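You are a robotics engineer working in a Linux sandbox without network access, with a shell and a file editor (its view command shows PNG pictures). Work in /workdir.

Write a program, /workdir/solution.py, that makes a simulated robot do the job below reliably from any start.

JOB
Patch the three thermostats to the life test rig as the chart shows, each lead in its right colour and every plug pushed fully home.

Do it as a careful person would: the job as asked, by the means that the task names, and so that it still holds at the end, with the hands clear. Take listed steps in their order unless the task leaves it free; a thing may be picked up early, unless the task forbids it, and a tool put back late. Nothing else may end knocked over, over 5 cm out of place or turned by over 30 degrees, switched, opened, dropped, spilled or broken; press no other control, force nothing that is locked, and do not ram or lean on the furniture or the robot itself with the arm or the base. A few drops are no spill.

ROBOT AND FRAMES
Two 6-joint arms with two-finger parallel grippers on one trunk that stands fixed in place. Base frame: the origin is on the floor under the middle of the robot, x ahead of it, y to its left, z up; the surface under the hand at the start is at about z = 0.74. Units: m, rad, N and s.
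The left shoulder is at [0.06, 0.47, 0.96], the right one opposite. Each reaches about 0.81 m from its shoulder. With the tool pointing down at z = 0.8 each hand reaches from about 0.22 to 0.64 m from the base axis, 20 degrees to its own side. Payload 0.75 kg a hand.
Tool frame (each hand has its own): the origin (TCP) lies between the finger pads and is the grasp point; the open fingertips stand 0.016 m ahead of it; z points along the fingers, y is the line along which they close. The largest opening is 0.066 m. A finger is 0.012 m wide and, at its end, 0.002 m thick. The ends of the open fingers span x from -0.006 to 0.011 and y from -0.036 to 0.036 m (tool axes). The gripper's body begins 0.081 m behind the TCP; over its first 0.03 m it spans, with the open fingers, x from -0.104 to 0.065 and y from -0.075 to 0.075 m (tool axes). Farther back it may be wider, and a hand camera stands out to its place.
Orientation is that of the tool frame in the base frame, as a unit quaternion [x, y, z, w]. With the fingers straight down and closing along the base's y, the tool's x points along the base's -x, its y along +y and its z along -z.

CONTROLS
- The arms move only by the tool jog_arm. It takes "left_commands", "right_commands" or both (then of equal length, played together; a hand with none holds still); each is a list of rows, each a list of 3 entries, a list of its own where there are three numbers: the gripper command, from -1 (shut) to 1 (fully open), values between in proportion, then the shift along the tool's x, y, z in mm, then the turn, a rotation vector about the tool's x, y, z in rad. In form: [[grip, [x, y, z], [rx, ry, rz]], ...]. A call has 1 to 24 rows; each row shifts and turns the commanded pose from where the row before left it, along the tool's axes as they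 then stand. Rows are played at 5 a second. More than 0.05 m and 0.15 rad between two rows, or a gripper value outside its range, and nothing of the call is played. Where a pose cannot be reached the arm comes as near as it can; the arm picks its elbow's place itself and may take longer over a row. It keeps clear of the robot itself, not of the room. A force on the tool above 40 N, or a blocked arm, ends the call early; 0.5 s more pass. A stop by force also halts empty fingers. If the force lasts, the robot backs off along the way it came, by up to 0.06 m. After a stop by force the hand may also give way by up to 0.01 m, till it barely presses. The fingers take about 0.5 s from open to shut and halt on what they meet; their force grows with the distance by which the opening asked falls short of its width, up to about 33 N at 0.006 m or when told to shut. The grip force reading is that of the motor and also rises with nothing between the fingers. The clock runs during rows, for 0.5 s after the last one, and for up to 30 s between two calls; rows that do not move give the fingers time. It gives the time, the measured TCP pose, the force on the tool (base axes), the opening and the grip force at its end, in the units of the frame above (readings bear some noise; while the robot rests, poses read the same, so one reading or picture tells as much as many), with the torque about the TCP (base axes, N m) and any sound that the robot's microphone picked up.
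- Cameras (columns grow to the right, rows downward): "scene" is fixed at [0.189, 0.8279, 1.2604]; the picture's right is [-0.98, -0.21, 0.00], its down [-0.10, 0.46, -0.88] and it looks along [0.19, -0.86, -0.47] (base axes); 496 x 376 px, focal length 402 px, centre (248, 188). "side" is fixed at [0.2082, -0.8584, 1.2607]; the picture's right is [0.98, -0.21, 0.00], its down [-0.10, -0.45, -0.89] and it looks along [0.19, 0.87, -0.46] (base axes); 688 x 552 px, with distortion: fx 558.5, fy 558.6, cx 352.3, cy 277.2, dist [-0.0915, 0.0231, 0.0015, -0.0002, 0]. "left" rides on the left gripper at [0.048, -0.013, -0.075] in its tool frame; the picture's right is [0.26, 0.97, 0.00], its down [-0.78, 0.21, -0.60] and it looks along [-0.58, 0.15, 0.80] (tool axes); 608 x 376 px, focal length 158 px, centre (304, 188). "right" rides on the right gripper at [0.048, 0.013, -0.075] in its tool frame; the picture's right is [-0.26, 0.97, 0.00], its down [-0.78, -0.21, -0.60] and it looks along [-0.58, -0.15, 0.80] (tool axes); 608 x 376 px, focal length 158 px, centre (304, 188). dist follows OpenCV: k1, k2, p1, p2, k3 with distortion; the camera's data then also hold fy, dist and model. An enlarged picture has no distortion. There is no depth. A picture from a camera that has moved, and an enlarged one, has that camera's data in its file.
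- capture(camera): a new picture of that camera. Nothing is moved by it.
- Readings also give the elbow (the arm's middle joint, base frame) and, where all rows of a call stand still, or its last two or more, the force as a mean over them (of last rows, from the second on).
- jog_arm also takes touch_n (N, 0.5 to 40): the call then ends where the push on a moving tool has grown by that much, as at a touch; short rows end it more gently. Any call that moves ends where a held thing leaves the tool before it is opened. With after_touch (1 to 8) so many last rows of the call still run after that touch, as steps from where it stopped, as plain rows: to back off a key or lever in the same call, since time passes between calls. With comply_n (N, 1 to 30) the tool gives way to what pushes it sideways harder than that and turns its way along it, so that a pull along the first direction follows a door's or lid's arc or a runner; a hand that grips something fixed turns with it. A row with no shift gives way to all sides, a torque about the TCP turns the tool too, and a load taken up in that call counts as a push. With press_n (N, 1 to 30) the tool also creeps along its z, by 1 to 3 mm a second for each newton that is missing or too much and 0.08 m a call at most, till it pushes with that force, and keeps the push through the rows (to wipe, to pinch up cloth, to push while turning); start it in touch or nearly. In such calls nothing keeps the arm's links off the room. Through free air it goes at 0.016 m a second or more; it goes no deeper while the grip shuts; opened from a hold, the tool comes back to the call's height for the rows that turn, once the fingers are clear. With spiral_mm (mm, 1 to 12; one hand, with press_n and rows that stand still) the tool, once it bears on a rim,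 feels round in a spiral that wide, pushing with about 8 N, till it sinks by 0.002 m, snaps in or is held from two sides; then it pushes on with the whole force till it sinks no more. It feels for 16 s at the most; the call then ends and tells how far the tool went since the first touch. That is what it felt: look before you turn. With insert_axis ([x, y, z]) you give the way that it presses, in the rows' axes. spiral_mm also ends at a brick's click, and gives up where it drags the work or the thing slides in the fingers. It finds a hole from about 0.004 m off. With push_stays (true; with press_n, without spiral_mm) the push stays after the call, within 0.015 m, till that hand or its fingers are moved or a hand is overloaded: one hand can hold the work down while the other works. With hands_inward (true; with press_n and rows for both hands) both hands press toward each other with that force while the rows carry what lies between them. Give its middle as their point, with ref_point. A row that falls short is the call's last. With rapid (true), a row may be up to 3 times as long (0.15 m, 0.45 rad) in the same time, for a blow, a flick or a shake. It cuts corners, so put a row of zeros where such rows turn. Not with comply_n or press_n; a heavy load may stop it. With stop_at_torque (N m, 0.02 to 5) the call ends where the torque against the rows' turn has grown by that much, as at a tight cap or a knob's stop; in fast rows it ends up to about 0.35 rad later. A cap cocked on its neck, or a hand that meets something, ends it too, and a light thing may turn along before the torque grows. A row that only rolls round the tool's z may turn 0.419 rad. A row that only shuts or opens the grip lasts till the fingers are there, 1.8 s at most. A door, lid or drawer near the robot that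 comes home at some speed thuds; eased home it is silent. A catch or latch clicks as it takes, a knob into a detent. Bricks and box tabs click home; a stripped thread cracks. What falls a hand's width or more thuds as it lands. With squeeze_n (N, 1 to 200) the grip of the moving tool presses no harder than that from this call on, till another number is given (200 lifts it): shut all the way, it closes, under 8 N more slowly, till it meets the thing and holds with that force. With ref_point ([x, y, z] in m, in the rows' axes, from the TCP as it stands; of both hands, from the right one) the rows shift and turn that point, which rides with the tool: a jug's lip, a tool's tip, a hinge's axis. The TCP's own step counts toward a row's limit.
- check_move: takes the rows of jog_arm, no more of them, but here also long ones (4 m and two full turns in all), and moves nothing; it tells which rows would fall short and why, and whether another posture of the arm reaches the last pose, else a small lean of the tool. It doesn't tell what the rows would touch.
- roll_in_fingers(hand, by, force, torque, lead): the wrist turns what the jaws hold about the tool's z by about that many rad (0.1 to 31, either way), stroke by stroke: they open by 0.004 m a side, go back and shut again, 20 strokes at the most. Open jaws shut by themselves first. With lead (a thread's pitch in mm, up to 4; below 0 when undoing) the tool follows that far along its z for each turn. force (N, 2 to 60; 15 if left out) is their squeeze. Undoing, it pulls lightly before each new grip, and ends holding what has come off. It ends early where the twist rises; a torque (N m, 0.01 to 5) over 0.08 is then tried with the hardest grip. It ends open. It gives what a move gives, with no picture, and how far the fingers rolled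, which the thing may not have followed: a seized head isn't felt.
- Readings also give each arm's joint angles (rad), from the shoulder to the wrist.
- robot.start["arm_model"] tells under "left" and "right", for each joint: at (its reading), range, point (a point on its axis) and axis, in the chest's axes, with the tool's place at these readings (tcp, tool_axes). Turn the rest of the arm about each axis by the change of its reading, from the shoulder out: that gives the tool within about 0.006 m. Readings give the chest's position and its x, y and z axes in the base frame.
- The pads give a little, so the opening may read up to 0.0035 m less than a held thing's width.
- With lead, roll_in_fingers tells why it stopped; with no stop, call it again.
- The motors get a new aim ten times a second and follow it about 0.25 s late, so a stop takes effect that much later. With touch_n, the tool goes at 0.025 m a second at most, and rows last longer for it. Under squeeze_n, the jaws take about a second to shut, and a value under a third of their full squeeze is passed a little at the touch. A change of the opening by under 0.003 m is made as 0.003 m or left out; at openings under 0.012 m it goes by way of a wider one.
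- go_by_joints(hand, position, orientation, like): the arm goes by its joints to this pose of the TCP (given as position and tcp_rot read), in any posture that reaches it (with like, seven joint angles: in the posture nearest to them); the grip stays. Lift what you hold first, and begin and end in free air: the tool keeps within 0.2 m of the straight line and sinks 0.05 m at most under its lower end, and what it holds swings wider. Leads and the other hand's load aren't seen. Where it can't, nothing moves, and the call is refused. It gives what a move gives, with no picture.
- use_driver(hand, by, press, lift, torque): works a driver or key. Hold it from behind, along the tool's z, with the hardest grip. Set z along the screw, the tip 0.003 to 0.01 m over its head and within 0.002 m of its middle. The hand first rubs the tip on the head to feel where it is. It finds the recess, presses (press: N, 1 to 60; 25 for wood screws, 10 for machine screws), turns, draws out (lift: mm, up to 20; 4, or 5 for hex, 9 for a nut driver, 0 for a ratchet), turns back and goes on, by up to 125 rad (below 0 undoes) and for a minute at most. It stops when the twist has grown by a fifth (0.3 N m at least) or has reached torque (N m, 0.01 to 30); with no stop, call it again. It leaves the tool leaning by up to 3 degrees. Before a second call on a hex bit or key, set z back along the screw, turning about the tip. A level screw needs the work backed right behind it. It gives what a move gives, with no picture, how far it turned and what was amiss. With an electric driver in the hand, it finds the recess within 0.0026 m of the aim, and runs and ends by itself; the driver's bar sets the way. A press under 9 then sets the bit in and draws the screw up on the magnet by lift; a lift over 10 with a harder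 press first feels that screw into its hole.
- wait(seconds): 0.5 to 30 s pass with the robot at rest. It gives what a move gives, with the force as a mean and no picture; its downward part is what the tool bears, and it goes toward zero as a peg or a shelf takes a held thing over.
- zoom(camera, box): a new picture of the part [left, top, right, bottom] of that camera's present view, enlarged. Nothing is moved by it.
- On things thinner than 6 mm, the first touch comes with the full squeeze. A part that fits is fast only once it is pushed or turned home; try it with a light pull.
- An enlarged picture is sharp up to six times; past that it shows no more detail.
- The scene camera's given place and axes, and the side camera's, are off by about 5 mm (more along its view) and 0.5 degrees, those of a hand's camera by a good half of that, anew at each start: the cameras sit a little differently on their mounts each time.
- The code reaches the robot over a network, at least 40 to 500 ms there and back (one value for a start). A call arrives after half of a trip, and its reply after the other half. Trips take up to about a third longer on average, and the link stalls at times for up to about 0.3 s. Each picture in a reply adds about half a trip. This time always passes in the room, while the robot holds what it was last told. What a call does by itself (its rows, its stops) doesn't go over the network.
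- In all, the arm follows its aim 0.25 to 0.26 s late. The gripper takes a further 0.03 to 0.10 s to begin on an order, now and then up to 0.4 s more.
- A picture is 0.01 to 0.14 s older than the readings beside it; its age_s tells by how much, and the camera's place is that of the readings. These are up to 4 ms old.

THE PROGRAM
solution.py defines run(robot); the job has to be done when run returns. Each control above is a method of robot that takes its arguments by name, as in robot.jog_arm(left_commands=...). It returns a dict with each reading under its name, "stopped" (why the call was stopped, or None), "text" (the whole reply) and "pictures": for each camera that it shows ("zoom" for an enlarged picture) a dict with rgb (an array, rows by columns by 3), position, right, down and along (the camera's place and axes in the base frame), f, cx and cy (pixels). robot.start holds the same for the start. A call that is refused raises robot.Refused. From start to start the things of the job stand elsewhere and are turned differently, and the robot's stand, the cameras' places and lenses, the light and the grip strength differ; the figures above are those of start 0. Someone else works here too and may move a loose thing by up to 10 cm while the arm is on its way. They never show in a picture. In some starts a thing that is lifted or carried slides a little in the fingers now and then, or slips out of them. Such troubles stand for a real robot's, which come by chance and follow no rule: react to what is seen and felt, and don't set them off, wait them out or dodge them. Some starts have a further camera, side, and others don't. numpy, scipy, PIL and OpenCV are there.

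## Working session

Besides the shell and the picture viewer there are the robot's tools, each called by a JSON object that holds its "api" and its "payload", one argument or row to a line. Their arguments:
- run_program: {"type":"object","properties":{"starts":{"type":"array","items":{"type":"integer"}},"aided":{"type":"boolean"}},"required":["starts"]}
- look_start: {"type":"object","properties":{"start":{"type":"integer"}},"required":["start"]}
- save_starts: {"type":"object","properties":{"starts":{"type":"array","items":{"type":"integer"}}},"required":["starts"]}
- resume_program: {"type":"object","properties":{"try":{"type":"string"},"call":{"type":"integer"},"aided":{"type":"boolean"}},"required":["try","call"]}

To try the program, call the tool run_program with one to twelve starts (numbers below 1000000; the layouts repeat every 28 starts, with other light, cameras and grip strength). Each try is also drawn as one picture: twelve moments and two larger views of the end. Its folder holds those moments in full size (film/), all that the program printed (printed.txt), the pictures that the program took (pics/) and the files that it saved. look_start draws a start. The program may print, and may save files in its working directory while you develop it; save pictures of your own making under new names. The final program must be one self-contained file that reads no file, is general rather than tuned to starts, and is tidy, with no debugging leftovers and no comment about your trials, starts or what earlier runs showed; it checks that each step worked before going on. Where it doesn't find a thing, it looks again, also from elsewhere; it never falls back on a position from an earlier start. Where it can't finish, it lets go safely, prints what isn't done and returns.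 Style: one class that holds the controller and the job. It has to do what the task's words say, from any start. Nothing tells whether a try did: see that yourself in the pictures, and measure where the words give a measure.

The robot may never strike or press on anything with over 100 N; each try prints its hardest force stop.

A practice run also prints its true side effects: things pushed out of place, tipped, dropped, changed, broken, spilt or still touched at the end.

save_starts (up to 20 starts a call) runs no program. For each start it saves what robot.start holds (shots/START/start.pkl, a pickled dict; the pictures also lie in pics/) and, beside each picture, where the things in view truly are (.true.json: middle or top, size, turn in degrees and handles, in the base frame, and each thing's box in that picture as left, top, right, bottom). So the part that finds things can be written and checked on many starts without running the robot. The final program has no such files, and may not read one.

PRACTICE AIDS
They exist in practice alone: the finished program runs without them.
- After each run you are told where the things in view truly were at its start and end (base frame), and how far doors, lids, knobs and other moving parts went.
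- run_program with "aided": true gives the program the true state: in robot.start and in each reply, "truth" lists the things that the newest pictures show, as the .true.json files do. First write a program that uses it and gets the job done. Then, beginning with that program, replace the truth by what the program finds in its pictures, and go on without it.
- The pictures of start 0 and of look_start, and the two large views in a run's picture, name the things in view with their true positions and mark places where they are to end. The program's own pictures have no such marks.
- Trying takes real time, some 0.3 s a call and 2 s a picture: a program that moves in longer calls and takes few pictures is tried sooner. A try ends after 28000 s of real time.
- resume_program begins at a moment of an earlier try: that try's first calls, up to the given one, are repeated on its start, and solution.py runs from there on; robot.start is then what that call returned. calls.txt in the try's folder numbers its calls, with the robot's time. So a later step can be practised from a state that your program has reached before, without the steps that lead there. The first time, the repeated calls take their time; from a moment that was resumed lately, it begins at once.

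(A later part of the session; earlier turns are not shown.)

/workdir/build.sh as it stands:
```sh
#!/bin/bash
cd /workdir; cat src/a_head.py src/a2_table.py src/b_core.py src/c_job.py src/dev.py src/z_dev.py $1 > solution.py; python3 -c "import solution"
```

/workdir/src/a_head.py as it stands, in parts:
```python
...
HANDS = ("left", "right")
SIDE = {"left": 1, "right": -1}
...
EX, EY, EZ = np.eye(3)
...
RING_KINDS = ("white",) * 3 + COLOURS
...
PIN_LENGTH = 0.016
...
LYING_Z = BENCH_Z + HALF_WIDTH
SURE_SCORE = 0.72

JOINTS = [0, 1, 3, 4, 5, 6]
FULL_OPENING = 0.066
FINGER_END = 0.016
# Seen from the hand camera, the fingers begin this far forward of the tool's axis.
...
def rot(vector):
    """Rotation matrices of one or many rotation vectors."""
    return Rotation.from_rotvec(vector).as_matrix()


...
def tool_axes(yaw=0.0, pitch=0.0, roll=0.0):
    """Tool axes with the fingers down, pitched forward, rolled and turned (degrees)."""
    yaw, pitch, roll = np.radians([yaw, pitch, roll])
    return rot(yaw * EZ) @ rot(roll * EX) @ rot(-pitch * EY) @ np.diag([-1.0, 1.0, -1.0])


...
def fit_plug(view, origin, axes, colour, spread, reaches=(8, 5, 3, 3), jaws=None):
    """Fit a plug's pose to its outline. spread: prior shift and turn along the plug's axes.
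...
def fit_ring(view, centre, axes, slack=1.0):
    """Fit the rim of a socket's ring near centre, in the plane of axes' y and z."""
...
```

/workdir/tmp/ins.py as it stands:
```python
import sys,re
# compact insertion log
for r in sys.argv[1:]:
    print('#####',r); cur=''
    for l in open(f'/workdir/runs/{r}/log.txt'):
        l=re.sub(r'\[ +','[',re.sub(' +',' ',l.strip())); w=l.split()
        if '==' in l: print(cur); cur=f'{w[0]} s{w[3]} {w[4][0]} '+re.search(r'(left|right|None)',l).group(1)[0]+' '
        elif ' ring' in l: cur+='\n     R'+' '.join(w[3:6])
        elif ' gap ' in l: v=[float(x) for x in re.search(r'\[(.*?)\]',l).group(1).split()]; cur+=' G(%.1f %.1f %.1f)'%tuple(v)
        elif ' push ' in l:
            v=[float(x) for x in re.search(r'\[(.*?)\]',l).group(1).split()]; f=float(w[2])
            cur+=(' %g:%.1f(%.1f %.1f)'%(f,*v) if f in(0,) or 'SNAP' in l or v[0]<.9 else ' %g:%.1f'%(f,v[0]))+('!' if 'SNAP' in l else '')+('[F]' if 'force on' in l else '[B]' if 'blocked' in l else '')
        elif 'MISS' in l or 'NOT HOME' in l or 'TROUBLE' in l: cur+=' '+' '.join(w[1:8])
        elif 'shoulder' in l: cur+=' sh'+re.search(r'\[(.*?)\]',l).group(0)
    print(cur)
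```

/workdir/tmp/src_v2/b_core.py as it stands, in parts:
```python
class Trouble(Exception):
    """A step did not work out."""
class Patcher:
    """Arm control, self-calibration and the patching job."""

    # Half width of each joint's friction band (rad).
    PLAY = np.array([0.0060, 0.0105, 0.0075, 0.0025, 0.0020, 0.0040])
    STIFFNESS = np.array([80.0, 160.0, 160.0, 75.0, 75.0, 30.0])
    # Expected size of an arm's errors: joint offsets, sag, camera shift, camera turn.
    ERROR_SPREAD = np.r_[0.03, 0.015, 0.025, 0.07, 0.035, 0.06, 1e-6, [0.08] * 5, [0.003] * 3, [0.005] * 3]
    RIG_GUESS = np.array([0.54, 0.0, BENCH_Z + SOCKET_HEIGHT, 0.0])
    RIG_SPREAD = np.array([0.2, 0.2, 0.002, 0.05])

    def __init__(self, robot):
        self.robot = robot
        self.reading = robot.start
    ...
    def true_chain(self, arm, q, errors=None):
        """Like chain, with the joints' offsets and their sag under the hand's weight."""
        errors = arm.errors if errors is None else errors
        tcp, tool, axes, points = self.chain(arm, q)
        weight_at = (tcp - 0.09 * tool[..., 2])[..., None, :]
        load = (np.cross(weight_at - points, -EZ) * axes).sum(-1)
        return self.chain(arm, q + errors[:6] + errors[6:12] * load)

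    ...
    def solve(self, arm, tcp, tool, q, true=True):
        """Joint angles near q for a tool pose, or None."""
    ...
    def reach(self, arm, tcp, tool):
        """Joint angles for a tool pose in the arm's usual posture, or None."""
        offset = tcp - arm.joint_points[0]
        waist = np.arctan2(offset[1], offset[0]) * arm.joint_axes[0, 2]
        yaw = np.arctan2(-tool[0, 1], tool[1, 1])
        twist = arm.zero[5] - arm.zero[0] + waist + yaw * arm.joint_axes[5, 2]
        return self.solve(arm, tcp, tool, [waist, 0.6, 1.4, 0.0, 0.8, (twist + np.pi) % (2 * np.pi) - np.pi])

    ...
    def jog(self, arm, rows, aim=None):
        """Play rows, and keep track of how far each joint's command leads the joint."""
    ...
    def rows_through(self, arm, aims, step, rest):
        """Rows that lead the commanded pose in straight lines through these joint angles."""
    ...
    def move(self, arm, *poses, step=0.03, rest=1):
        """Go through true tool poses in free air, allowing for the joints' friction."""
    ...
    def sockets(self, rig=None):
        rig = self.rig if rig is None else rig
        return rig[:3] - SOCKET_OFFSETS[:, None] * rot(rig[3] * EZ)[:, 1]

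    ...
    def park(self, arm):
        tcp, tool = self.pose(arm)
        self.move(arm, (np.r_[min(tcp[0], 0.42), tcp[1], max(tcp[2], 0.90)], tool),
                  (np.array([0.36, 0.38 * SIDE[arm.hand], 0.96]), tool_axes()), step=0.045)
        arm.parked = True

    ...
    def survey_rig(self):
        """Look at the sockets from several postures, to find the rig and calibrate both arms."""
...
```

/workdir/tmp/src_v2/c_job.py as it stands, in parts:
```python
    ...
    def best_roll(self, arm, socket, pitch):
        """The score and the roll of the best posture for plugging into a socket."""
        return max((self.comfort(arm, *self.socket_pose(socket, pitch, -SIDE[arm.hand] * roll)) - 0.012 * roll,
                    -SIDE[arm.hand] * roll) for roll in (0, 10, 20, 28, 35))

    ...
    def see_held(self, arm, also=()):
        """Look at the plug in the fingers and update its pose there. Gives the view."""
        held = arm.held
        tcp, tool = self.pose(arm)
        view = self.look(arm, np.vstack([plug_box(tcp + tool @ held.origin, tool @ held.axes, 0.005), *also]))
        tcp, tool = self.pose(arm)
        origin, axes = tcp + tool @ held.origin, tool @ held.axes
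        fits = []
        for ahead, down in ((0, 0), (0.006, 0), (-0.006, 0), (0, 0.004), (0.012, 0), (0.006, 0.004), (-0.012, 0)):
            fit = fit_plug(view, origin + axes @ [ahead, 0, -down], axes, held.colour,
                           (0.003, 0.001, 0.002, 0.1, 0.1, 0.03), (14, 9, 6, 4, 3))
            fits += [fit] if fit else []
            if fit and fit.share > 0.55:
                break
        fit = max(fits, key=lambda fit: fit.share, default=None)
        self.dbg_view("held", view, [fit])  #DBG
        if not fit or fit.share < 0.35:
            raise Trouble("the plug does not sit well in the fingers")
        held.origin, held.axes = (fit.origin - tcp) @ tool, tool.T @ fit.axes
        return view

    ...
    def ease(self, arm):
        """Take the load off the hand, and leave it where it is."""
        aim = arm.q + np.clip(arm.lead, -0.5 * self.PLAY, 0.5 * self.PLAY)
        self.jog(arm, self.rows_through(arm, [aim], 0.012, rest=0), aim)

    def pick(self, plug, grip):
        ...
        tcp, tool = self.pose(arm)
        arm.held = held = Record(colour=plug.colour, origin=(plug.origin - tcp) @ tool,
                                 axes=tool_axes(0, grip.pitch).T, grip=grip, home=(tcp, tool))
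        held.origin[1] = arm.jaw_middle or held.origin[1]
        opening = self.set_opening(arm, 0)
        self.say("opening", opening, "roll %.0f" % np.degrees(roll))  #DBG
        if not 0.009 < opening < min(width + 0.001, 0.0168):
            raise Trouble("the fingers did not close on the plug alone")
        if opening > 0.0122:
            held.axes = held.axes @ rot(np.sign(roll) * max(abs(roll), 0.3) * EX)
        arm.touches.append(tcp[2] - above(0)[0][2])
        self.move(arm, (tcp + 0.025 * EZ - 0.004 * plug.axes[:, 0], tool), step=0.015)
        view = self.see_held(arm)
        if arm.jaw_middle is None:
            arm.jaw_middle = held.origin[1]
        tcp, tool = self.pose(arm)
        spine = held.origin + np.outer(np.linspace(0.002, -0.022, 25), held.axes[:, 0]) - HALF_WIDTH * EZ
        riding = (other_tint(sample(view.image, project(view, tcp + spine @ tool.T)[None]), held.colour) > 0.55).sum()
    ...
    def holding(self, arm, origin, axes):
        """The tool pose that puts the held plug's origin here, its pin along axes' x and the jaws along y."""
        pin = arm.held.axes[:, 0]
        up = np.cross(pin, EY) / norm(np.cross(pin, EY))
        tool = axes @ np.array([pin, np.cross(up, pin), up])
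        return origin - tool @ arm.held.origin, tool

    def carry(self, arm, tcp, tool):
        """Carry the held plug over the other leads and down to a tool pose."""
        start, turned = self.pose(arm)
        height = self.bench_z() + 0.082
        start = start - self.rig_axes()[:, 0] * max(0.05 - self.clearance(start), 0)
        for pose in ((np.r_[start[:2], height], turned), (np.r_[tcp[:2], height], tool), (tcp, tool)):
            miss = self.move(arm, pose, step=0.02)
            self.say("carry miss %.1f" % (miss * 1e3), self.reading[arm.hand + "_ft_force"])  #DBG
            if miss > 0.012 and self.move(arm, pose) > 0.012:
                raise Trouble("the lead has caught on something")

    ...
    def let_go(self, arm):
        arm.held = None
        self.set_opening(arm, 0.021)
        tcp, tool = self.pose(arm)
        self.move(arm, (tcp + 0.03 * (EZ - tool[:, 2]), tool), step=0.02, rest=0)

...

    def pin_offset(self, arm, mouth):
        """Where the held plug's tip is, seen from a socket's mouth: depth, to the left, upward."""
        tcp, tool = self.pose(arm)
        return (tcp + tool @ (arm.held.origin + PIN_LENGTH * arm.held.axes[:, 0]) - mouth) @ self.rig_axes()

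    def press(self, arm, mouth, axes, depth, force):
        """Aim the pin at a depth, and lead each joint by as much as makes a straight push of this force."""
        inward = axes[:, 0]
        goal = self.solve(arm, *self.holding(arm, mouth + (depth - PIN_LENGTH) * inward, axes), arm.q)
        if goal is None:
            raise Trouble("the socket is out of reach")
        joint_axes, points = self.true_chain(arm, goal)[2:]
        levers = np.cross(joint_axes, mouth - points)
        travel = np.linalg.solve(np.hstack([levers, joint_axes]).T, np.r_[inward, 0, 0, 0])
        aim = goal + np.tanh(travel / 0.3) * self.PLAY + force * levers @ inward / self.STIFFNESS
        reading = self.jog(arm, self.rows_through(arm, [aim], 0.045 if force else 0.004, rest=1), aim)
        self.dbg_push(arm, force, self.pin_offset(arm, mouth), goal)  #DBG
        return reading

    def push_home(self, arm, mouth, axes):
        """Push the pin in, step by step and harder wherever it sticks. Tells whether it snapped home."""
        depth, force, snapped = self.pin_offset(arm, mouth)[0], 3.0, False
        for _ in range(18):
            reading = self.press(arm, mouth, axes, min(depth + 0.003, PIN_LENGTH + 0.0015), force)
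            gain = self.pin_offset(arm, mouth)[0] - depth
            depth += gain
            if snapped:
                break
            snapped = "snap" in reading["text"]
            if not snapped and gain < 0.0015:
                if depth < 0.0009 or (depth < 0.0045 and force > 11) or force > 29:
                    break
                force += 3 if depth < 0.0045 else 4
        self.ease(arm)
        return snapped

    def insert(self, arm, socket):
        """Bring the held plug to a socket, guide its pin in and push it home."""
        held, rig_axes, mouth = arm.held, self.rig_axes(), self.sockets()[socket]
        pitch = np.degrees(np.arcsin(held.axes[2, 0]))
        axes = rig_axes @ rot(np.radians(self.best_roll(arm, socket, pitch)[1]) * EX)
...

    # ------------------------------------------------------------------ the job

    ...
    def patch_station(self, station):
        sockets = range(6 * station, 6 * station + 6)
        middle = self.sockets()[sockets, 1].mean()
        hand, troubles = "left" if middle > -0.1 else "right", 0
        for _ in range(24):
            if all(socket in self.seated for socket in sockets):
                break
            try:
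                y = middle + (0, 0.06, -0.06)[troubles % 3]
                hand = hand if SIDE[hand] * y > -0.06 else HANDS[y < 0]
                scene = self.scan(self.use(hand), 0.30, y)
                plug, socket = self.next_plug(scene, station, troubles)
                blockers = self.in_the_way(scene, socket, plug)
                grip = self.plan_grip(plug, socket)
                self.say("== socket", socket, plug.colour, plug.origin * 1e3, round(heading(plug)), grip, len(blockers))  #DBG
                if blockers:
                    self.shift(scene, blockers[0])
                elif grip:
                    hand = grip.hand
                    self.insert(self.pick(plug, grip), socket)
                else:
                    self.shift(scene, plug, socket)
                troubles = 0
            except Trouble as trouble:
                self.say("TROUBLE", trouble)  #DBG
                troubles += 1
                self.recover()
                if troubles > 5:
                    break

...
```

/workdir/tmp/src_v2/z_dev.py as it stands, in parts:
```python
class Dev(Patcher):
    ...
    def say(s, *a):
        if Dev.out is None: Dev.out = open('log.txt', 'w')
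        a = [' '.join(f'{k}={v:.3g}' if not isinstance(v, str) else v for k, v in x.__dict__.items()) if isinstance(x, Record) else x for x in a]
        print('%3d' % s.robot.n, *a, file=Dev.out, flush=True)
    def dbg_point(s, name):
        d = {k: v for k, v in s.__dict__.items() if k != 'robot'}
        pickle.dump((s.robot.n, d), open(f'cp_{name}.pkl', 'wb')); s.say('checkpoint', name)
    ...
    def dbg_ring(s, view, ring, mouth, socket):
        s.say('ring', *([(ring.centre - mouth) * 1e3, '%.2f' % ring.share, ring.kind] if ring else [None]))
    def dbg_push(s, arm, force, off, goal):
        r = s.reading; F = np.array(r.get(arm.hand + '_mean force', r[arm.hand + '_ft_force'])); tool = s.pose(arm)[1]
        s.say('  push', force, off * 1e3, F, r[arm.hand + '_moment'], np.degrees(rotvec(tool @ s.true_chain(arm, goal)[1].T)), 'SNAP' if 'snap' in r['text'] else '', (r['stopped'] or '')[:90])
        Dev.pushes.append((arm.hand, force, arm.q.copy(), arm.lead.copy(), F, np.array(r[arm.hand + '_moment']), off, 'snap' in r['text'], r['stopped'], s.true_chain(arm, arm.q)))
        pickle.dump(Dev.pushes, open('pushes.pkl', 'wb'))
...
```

View /workdir/tmp/m.png

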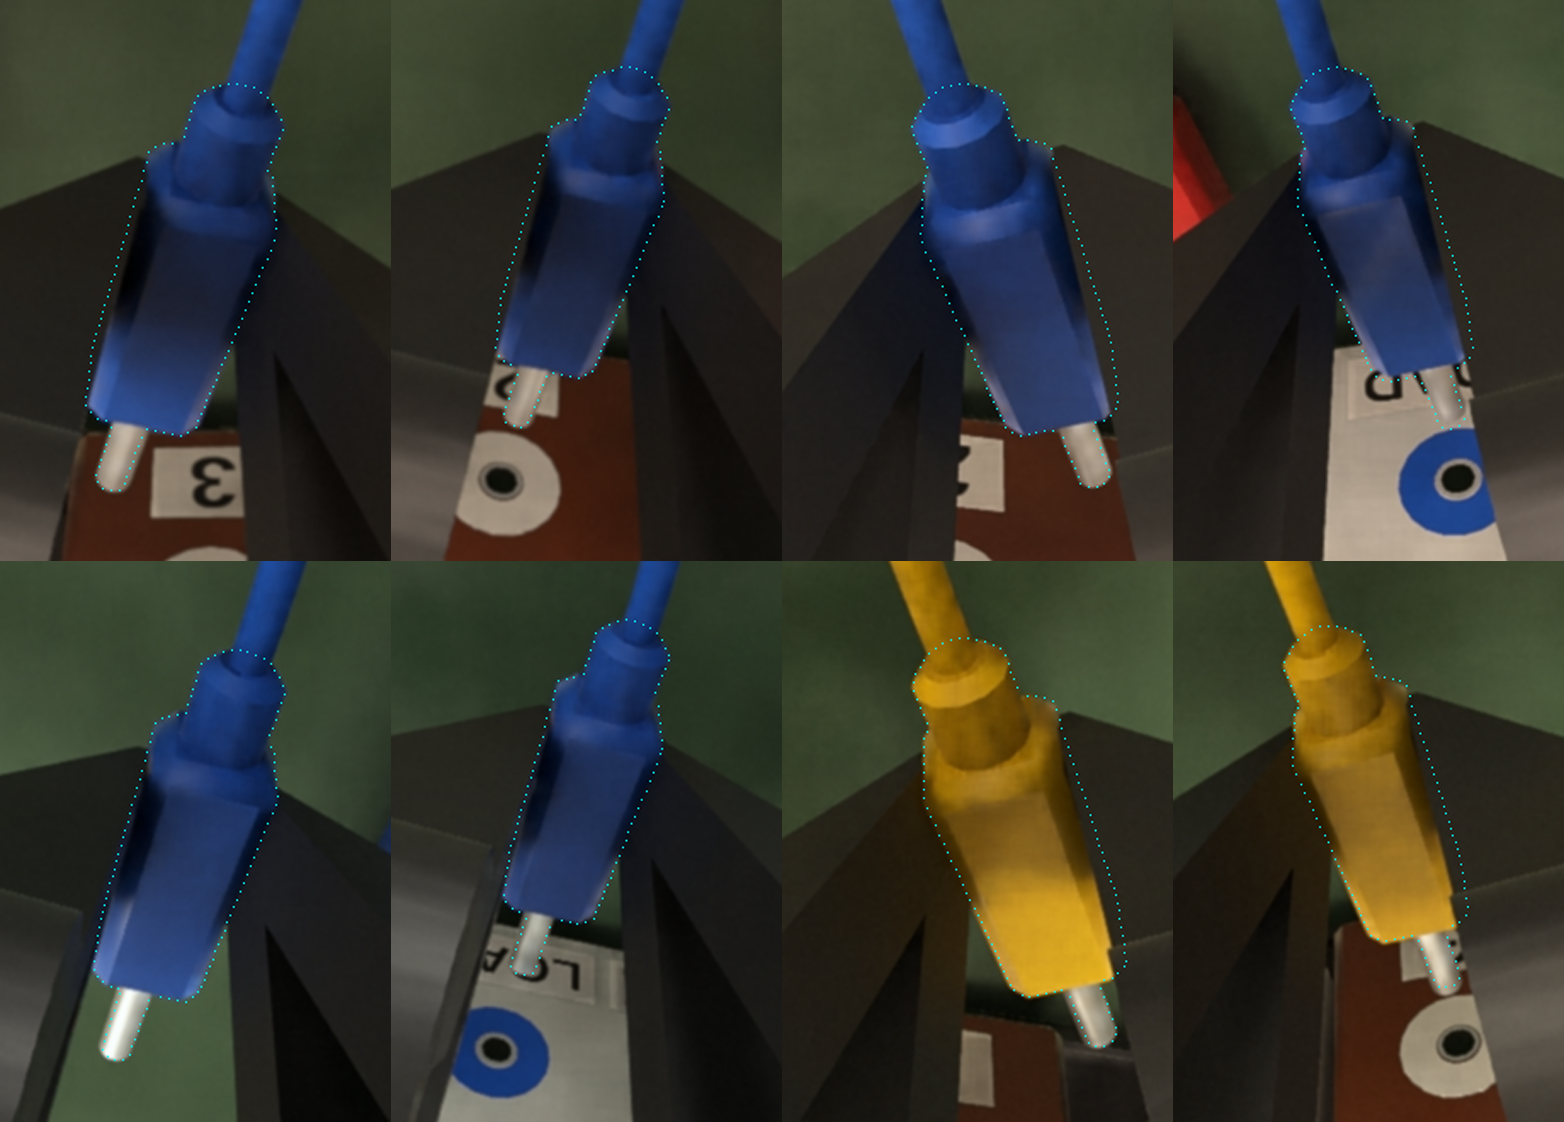

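```bash
cd /workdir; python3 - <<'E'
s=open('src/c_job.py').read()
a=s.index('    def pin_offset'); b=s.index('    # ------------------------------------------------------------------ the job')
new='''    def pin_offset(self, arm, mouth):
        """Where the held plug's tip is, seen from a socket's mouth: depth, to the left, upward."""
        tcp, tool = self.pose(arm)
        return (tcp + tool @ (arm.held.origin + PIN_LENGTH * arm.held.axes[:, 0]) - mouth) @ self.rig_axes()

    def pin_slopes(self, arm):
        """For each joint, how it moves the held plug's tip inward, to the left and upward, and turns it."""
        tcp, tool, axes, points = self.true_chain(arm, arm.q)
        tip = tcp + tool @ (arm.held.origin + PIN_LENGTH * arm.held.axes[:, 0])
        return np.c_[np.cross(axes, tip - points) @ self.rig_axes(), axes[:, 2]]

    def swing(self, arm, inward, left=0.0, turn=0.0):
        """The travel of the wrist joints alone that moves and turns the held plug's tip so far."""
        return np.r_[0, 0, 0, np.linalg.solve(self.pin_slopes(arm)[3:, [0, 1, 3]].T, [inward, left, turn])]

    def nudge(self, arm, travel):
        """Move some joints a little, and take up their play where they turn back."""
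        slack = np.sign(travel) * self.PLAY - np.clip(arm.lead, -self.PLAY, self.PLAY)
        slack[:3] *= travel[:3] * arm.lead[:3] < 0
        aim = arm.q + arm.lead + travel + slack * (np.abs(travel) > 0.0005)
        return self.jog(arm, self.rows_through(arm, [aim], 0.004, rest=2), aim)

    def line_up(self, arm, target):
        """Set the pin just before a target, so that a swing of the wrist alone will land it there."""
        for _ in range(7):
            (depth, left, up), slopes = self.pin_offset(arm, target), self.pin_slopes(arm)
            turn = self.pose(arm)[1] @ arm.held.axes[:, 0] @ self.rig_axes()[:, 1]
            too_high = up + self.swing(arm, -depth, -left, -turn) @ slopes[:, 2]
            travel = self.swing(arm, -0.003 - depth, -left, -turn)
            self.say("  line", np.array([depth, left, too_high]) * 1e3)  #DBG
            if abs(too_high) > 0.0004:
                lifts = [np.eye(6)[j] + self.swing(arm, *-slopes[j, [0, 1, 3]]) for j in (2, 1)]
                travel += max((-too_high * lift / (lift @ slopes[:, 2]) for lift in lifts),
                              key=lambda lift: lift[:3] @ arm.lead[:3] > 0)
            elif abs(left) < 0.0005 and -0.0045 < depth < -0.0015:
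                break
            self.nudge(arm, travel)

    def poke(self, arm, target):
        """Swing the pin gently at a target. Tells whether it went into the socket; if not, draws it back."""
        rest = arm.q + arm.lead
        for goal in (0.003, 0.0045):
            depth, left = self.pin_offset(arm, target)[:2]
            travel = self.swing(arm, goal - depth, -left * (depth < 0))
            aim = np.r_[rest[:3], (arm.q + travel + np.sign(travel) * self.PLAY)[3:]]
            self.jog(arm, self.rows_through(arm, [aim], 0.003, rest=2), aim)
            self.dbg_push(arm, 0, self.pin_offset(arm, target), arm.q)  #DBG
        if self.pin_offset(arm, target)[0] > 0.0024:
            return True
        aim = rest - 2 * np.sign(travel) * self.PLAY
        self.jog(arm, self.rows_through(arm, [aim], 0.004, rest=1), aim)
        return False

    def slide_in(self, arm, mouth, axes):
        """Slide the pin in with the whole arm, up to the socket's spring. Tells whether it got there."""
        inward = axes[:, 0]
        centre = mouth + self.rig_axes()[:, 1:] @ self.pin_offset(arm, mouth)[1:]
        for force in (2, 2, 5, 8):
            depth = min(self.pin_offset(arm, mouth)[0] + 0.005, 0.013)
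            goal = self.solve(arm, *self.holding(arm, centre + (depth - PIN_LENGTH) * inward, axes), arm.q)
            if goal is None:
                raise Trouble("the socket is out of reach")
            slopes = self.pin_slopes(arm)
            travel = np.linalg.solve(np.c_[slopes[:, :3], self.true_chain(arm, goal)[2]].T, np.eye(6)[0])
            aim = goal + np.tanh(travel / 0.3) * self.PLAY + force * slopes[:, 0] / self.STIFFNESS
            self.jog(arm, self.rows_through(arm, [aim], 0.008, rest=1), aim)
            self.dbg_push(arm, force, self.pin_offset(arm, mouth), goal)  #DBG
            if self.pin_offset(arm, mouth)[0] > 0.0097:
                break
        return self.pin_offset(arm, mouth)[0] > 0.0065

    def snap_home(self, arm, mouth):
        """Push the plug home with the wrist, while the large joints stand braced. Tells whether it snapped."""
        force, snapped = 10.0, False
        for _ in range(14):
            depth = self.pin_offset(arm, mouth)[0]
            load = self.pin_slopes(arm)[:, 0] * (force + np.array([6, 6, 6, 0, 0, 0]))
            aim = arm.q + self.swing(arm, 0.003) + load / self.STIFFNESS
            reading = self.jog(arm, self.rows_through(arm, [aim], 0.03, rest=1), aim)
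            self.dbg_push(arm, force, self.pin_offset(arm, mouth), arm.q)  #DBG
            if snapped:
                break
            snapped = "snap" in reading["text"]
            if not snapped:
                force += 4 * (self.pin_offset(arm, mouth)[0] - depth < 0.0015)
                if force > 31 or depth > PIN_LENGTH + 0.002:
                    break
        self.ease(arm)
        return snapped

    def insert(self, arm, socket):
        """Bring the held plug to a socket, guide its pin in and push it home."""
        held, rig_axes, mouth = arm.held, self.rig_axes(), self.sockets()[socket]
        pitch = np.degrees(np.arcsin(held.axes[2, 0]))
        roll = rot(np.radians(self.best_roll(arm, socket, pitch)[1]) * EX)

        def before(gap):
            """The pin dips a little, as the wrist's swing will raise it."""
            axes = rig_axes @ rot(0.025 * EY) @ roll
            return self.holding(arm, mouth + rig_axes @ [-gap, 0, -0.0015] - PIN_LENGTH * axes[:, 0], axes)

        self.carry(arm, *before(0.028))
        for attempt, across in enumerate(SEARCH):
            if attempt % 3 == 0:
                if attempt:
                    self.move(arm, before(0.012), step=0.008, rest=0)
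                    self.move(arm, before(0.028), step=0.02)
                self.move(arm, before(0.017), step=0.01, rest=2)
                view = self.see_held(arm, [mouth + rig_axes @ [0, y, z] for y in (-0.012, 0.012) for z in (-0.012, 0.012)])
                ring = fit_ring(view, mouth, rig_axes, slack=0.05)
                self.dbg_ring(view, ring, mouth, socket)  #DBG
                if ring and ring.share > 0.35 and ring.kind == RING_KINDS[socket % 6]:
                    mouth = ring.centre
                self.move(arm, before(0.0045), step=0.008, rest=2)
            target = mouth + rig_axes[:, 1:] @ across
            self.line_up(arm, target)
            if self.poke(arm, target):
                if self.slide_in(arm, mouth, rig_axes @ roll):
                    break
                self.move(arm, before(0.0045), step=0.008)
            self.say("MISS")  #DBG
        else:
            raise Trouble("the pin does not find the socket")
        if not self.snap_home(arm, mouth):
            self.say("NOT HOME")  #DBG
        self.let_go(arm)
        self.seated[socket] = Record(colour=held.colour, origin=mouth, axes=rig_axes @ roll, socket=socket, mate=None)

'''
s=s[:a]+new+s[b:]
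s=s.replace('''                           (0.003, 0.001, 0.002, 0.1, 0.1, 0.03), (14, 9, 6, 4, 3))''','''                           (0.003, 0.001, 0.002, held.free_roll, 0.05, 0.001), (14, 9, 6, 4, 3), tool[:, 1])''')
s=s.replace('''            fit = fit_plug(view, origin + axes @ [ahead, 0, -down], axes,''','''            fit = fit_plug(view, origin + axes[:, 0] * ahead + tool[:, 2] * down, axes,''')
s=s.replace('''        if opening > 0.0122:
''','''        held.free_roll = 0.15 if opening > 0.0122 else 0.01
        if opening > 0.0122:
''')
s=s.replace('''hand = hand if SIDE[hand] * y > -0.06 else HANDS[y < 0]''','''hand = hand if SIDE[hand] * y > -0.01 else HANDS[int(y < 0)]''')
s=s.replace('''        for pose in ((np.r_[start[:2], height], turned), (np.r_[tcp[:2], height], tool), (tcp, tool)):
''','''        for pose in ((np.r_[start[:2], height], turned), (np.r_[tcp[:2], height], tool), (tcp, tool)):
            if self.reach(arm, *pose) is None and pose[0] is not tcp:
                pose = (pose[0], tool_axes(0, 30, -20 * SIDE[arm.hand]))
''')
open('src/c_job.py','w').write(s)
s=open('src/b_core.py').read()
s=s.replace("[80.0, 160.0, 160.0, 75.0, 75.0, 30.0]","[80.0, 240.0, 227.0, 48.0, 80.0, 30.0]")
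open('src/b_core.py','w').write(s)
s=open('src/a_head.py').read()
s=s.replace("SURE_SCORE = 0.72\n","""SURE_SCORE = 0.72
# Where the pin is tried, one after the other: to the left of and above where the socket is seen.
SEARCH = np.array([(0, 0), (0, 1), (0, -1), (0, 0), (1, 0.5), (-1, 0.5), (0, 2), (1, -0.7), (-1, -0.7),
                   (0, -2), (2, 0), (-2, 0)]) / 1000
""")
open('src/a_head.py','w').write(s)
s=open('tmp/ins.py').read()
s=s.replace("""        elif ' push ' in l:""","""        elif ' line ' in l: v=[float(x) for x in re.search(r'\\[(.*?)\\]',l).group(1).split()]; cur+=' L(%.1f %.1f %.1f)'%tuple(v)
        elif ' push ' in l:""").replace("if f in(0,) or","if f in(0,2) or")
open('tmp/ins.py','w').write(s)
E
cat > tmp/x.py <<'E'
def do_job(self):
    self.survey_rig(); self.dbg_point("survey")
    self.patch_station(1)
    for arm in self.arms.values(): self.park(arm)
Dev.do_job = do_job
E
./build.sh tmp/x.py
```

```text
(no output)
```

{"api": "run_program", "payload": {
  "starts": [2,13,17,26]
}}

```text
start 2: the program ran to its end; ended at 502 s after 397 calls; force stops 0; side effects: none; picture: runs/016_start2/film.png
truly, at the start (base frame, m): red test lead middle [0.344, 0.317, 0.743]; red test plug middle [0.443, 0.333, 0.746], turned -91.0 degrees; red test plug middle [0.442, 0.295, 0.746], turned -91.0 degrees; blue test lead middle [0.379, 0.228, 0.743]; blue test plug middle [0.479, 0.216, 0.746], turned -108.0 degrees; blue test plug middle [0.467, 0.18, 0.746], turned -108.0 degrees; yellow test lead middle [0.382, 0.096, 0.743]; yellow test plug middle [0.478, 0.126, 0.746], turned -84.0 degrees; yellow test plug middle [0.482, 0.089, 0.746], turned -84.0 degrees; red test lead middle [0.293, -0.054, 0.743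]; red test plug middle [0.393, -0.041, 0.746], turned -94.0 degrees; red test plug middle [0.39, -0.079, 0.746], turned -94.0 degrees; blue test lead middle [0.359, -0.1, 0.743]; blue test plug middle [0.462, -0.102, 0.746], turned -114.0 degrees; blue test plug middle [0.447, -0.136, 0.746], turned -114.0 degrees; yellow test lead middle [0.306, 0.056, 0.743]
truly, at the end (base frame, m): red test lead middle [0.344, 0.317, 0.743]; red test plug middle [0.443, 0.333, 0.746], turned -91.0 degrees; red test plug middle [0.442, 0.295, 0.746], turned -91.0 degrees; blue test lead middle [0.379, 0.228, 0.743]; blue test plug middle [0.479, 0.216, 0.746], turned -108.0 degrees; blue test plug middle [0.467, 0.18, 0.746], turned -108.0 degrees; yellow test lead middle [0.382, 0.096, 0.743]; yellow test plug middle [0.478, 0.126, 0.746], turned -84.0 degrees; yellow test plug middle [0.482, 0.089, 0.746], turned -84.0 degrees; red test lead middle [0.411, -0.02, 0.761]; red test plug middle [0.504, 0.044, 0.776], turned -90.0 degrees; red test plug middle [0.504, -0.072, 0.776], turned -90.0 degrees; blue test lead middle [0.409, -0.076, 0.761]; blue test plug middle [0.504, -0.028, 0.776], turned -90.0 degrees; blue test plug middle [0.504, -0.108, 0.776], turned -90.0 degrees; yellow test lead middle [0.424, -0.044, 0.767]
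seated 6 not home 0 miss 8 troubles 2 shifts 0 real 684 s

start 13: the program ran to its end; ended at 865 s after 511 calls; force stops 2, the hardest at 40 N; side effects: none; picture: runs/016_start13/film.png
truly, at the start (base frame, m): red test lead middle [0.284, 0.312, 0.743]; red test plug middle [0.382, 0.293, 0.746], turned -112.0 degrees; red test plug middle [0.368, 0.258, 0.746], turned -112.0 degrees; blue test lead middle [0.362, 0.219, 0.743]; blue test plug middle [0.461, 0.233, 0.746], turned -93.0 degrees; blue test plug middle [0.459, 0.195, 0.746], turned -93.0 degrees; yellow test lead middle [0.35, 0.119, 0.743]; yellow test plug middle [0.448, 0.136, 0.746], turned -91.0 degrees; yellow test plug middle [0.448, 0.098, 0.746], turned -91.0 degrees; red test lead middle [0.284, -0.032, 0.743]; red test plug middle [0.384, -0.024, 0.746], turned -96.0 degrees; red test plug middle [0.379, -0.061, 0.746], turned -96.0 degrees; blue test lead middle [0.338, -0.081, 0.744]; blue test plug middle [0.436, -0.103, 0.746], turned -114.0 degrees; blue test plug middle [0.421, -0.138, 0.746], turned -114.0 degrees; yellow test lead middle [0.381, 0.014, 0.743]
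truly, at the end (base frame, m): red test lead middle [0.284, 0.312, 0.743]; red test plug middle [0.382, 0.293, 0.746], turned -112.0 degrees; red test plug middle [0.368, 0.258, 0.746], turned -112.0 degrees; blue test lead middle [0.362, 0.219, 0.743]; blue test plug middle [0.461, 0.233, 0.746], turned -93.0 degrees; blue test plug middle [0.459, 0.195, 0.746], turned -93.0 degrees; yellow test lead middle [0.35, 0.119, 0.743]; yellow test plug middle [0.448, 0.136, 0.746], turned -91.0 degrees; yellow test plug middle [0.448, 0.098, 0.746], turned -91.0 degrees; red test lead middle [0.421, -0.045, 0.766]; red test plug middle [0.504, 0.044, 0.776], turned -90.0 degrees; red test plug middle [0.504, -0.072, 0.776], turned -90.0 degrees; blue test lead middle [0.427, -0.098, 0.77]; blue test plug middle [0.504, -0.028, 0.776], turned -90.0 degrees; blue test plug middle [0.504, -0.108, 0.776], turned -90.0 degrees; yellow test lead middle [0.416, -0.063, 0.762]
seated 6 not home 0 miss 15 troubles 1 shifts 2 real 1188 s

start 17: the program ran to its end; ended at 915 s after 699 calls; force stops 1, the hardest at 40 N; side effects: none; picture: runs/016_start17/film.png
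truly, at the start (base frame, m): red test lead middle [0.362, 0.418, 0.743]; red test plug middle [0.456, 0.384, 0.746], turned -120.0 degrees; red test plug middle [0.437, 0.351, 0.746], turned -120.0 degrees; blue test lead middle [0.27, 0.239, 0.743]; blue test plug middle [0.366, 0.269, 0.746], turned -83.0 degrees; blue test plug middle [0.37, 0.231, 0.746], turned -83.0 degrees; yellow test lead middle [0.298, 0.133, 0.744]; yellow test plug middle [0.388, 0.18, 0.746], turned -70.0 degrees; yellow test plug middle [0.396, 0.147, 0.746], turned -73.0 degrees; red test lead middle [0.317, -0.013, 0.743]; red test plug middle [0.415, 0.01, 0.746], turned -88.0 degrees; red test plug middle [0.416, -0.028, 0.746], turned -88.0 degrees; blue test lead middle [0.304, -0.119, 0.743]; blue test plug middle [0.391, -0.067, 0.746], turned -70.0 degrees; blue test plug middle [0.404, -0.103, 0.746], turned -70.0 degrees; yellow test lead middle [0.352, 0.089, 0.743]
truly, at the end (base frame, m): red test lead middle [0.362, 0.418, 0.743]; red test plug middle [0.456, 0.384, 0.746], turned -120.0 degrees; red test plug middle [0.437, 0.351, 0.746], turned -120.0 degrees; blue test lead middle [0.27, 0.239, 0.743]; blue test plug middle [0.366, 0.269, 0.746], turned -83.0 degrees; blue test plug middle [0.37, 0.231, 0.746], turned -83.0 degrees; yellow test lead middle [0.299, 0.132, 0.743]; yellow test plug middle [0.388, 0.18, 0.746], turned -70.0 degrees; yellow test plug middle [0.396, 0.146, 0.746], turned -71.0 degrees; red test lead middle [0.411, 0.031, 0.76]; red test plug middle [0.504, 0.094, 0.776], turned -90.0 degrees; red test plug middle [0.504, -0.022, 0.776], turned -90.0 degrees; blue test lead middle [0.406, -0.016, 0.768]; blue test plug middle [0.504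, 0.022, 0.776], turned -90.0 degrees; blue test plug middle [0.504, -0.058, 0.776], turned -90.0 degrees; yellow test lead middle [0.416, 0.002, 0.766]
seated 6 not home 1 miss 39 troubles 2 shifts 0 real 1287 s

start 26: the program ran to its end; ended at 759 s after 551 calls; force stops 2, the hardest at 40 N; side effects: none; picture: runs/016_start26/film.png
truly, at the start (base frame, m): red test lead middle [0.343, 0.266, 0.743]; red test plug middle [0.441, 0.288, 0.746], turned -88.0 degrees; red test plug middle [0.442, 0.25, 0.746], turned -88.0 degrees; blue test lead middle [0.439, 0.174, 0.746]; blue test plug middle [0.516, 0.23, 0.746], turned -54.0 degrees; blue test plug middle [0.538, 0.199, 0.746], turned -54.0 degrees; yellow test lead middle [0.354, 0.158, 0.743]; yellow test plug middle [0.453, 0.145, 0.746], turned -109.0 degrees; yellow test plug middle [0.441, 0.109, 0.746], turned -109.0 degrees; red test lead middle [0.374, -0.04, 0.744]; red test plug middle [0.473, -0.039, 0.746], turned -99.0 degrees; red test plug middle [0.469, -0.076, 0.746], turned -101.0 degrees; blue test lead middle [0.4, -0.153, 0.743]; blue test plug middle [0.494, -0.116, 0.746], turned -79.0 degrees; blue test plug middle [0.501, -0.154, 0.746], turned -79.0 degrees; yellow test lead middle [0.348, 0.008, 0.744]
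truly, at the end (base frame, m): red test lead middle [0.343, 0.266, 0.743]; red test plug middle [0.441, 0.288, 0.746], turned -88.0 degrees; red test plug middle [0.442, 0.25, 0.746], turned -88.0 degrees; blue test lead middle [0.439, 0.174, 0.746]; blue test plug middle [0.516, 0.23, 0.746], turned -54.0 degrees; blue test plug middle [0.538, 0.199, 0.746], turned -54.0 degrees; yellow test lead middle [0.354, 0.158, 0.743]; yellow test plug middle [0.453, 0.145, 0.746], turned -109.0 degrees; yellow test plug middle [0.441, 0.109, 0.746], turned -109.0 degrees; red test lead middle [0.461, -0.016, 0.759]; red test plug middle [0.554, 0.044, 0.776], turned -90.0 degrees; red test plug middle [0.554, -0.072, 0.776], turned -90.0 degrees; blue test lead middle [0.458, -0.067, 0.76]; blue test plug middle [0.554, -0.028, 0.776], turned -90.0 degrees; blue test plug middle [0.554, -0.108, 0.776], turned -90.0 degrees; yellow test lead middle [0.465, -0.068, 0.76]
seated 6 not home 0 miss 27 troubles 1 shifts 0 real 1057 s
```

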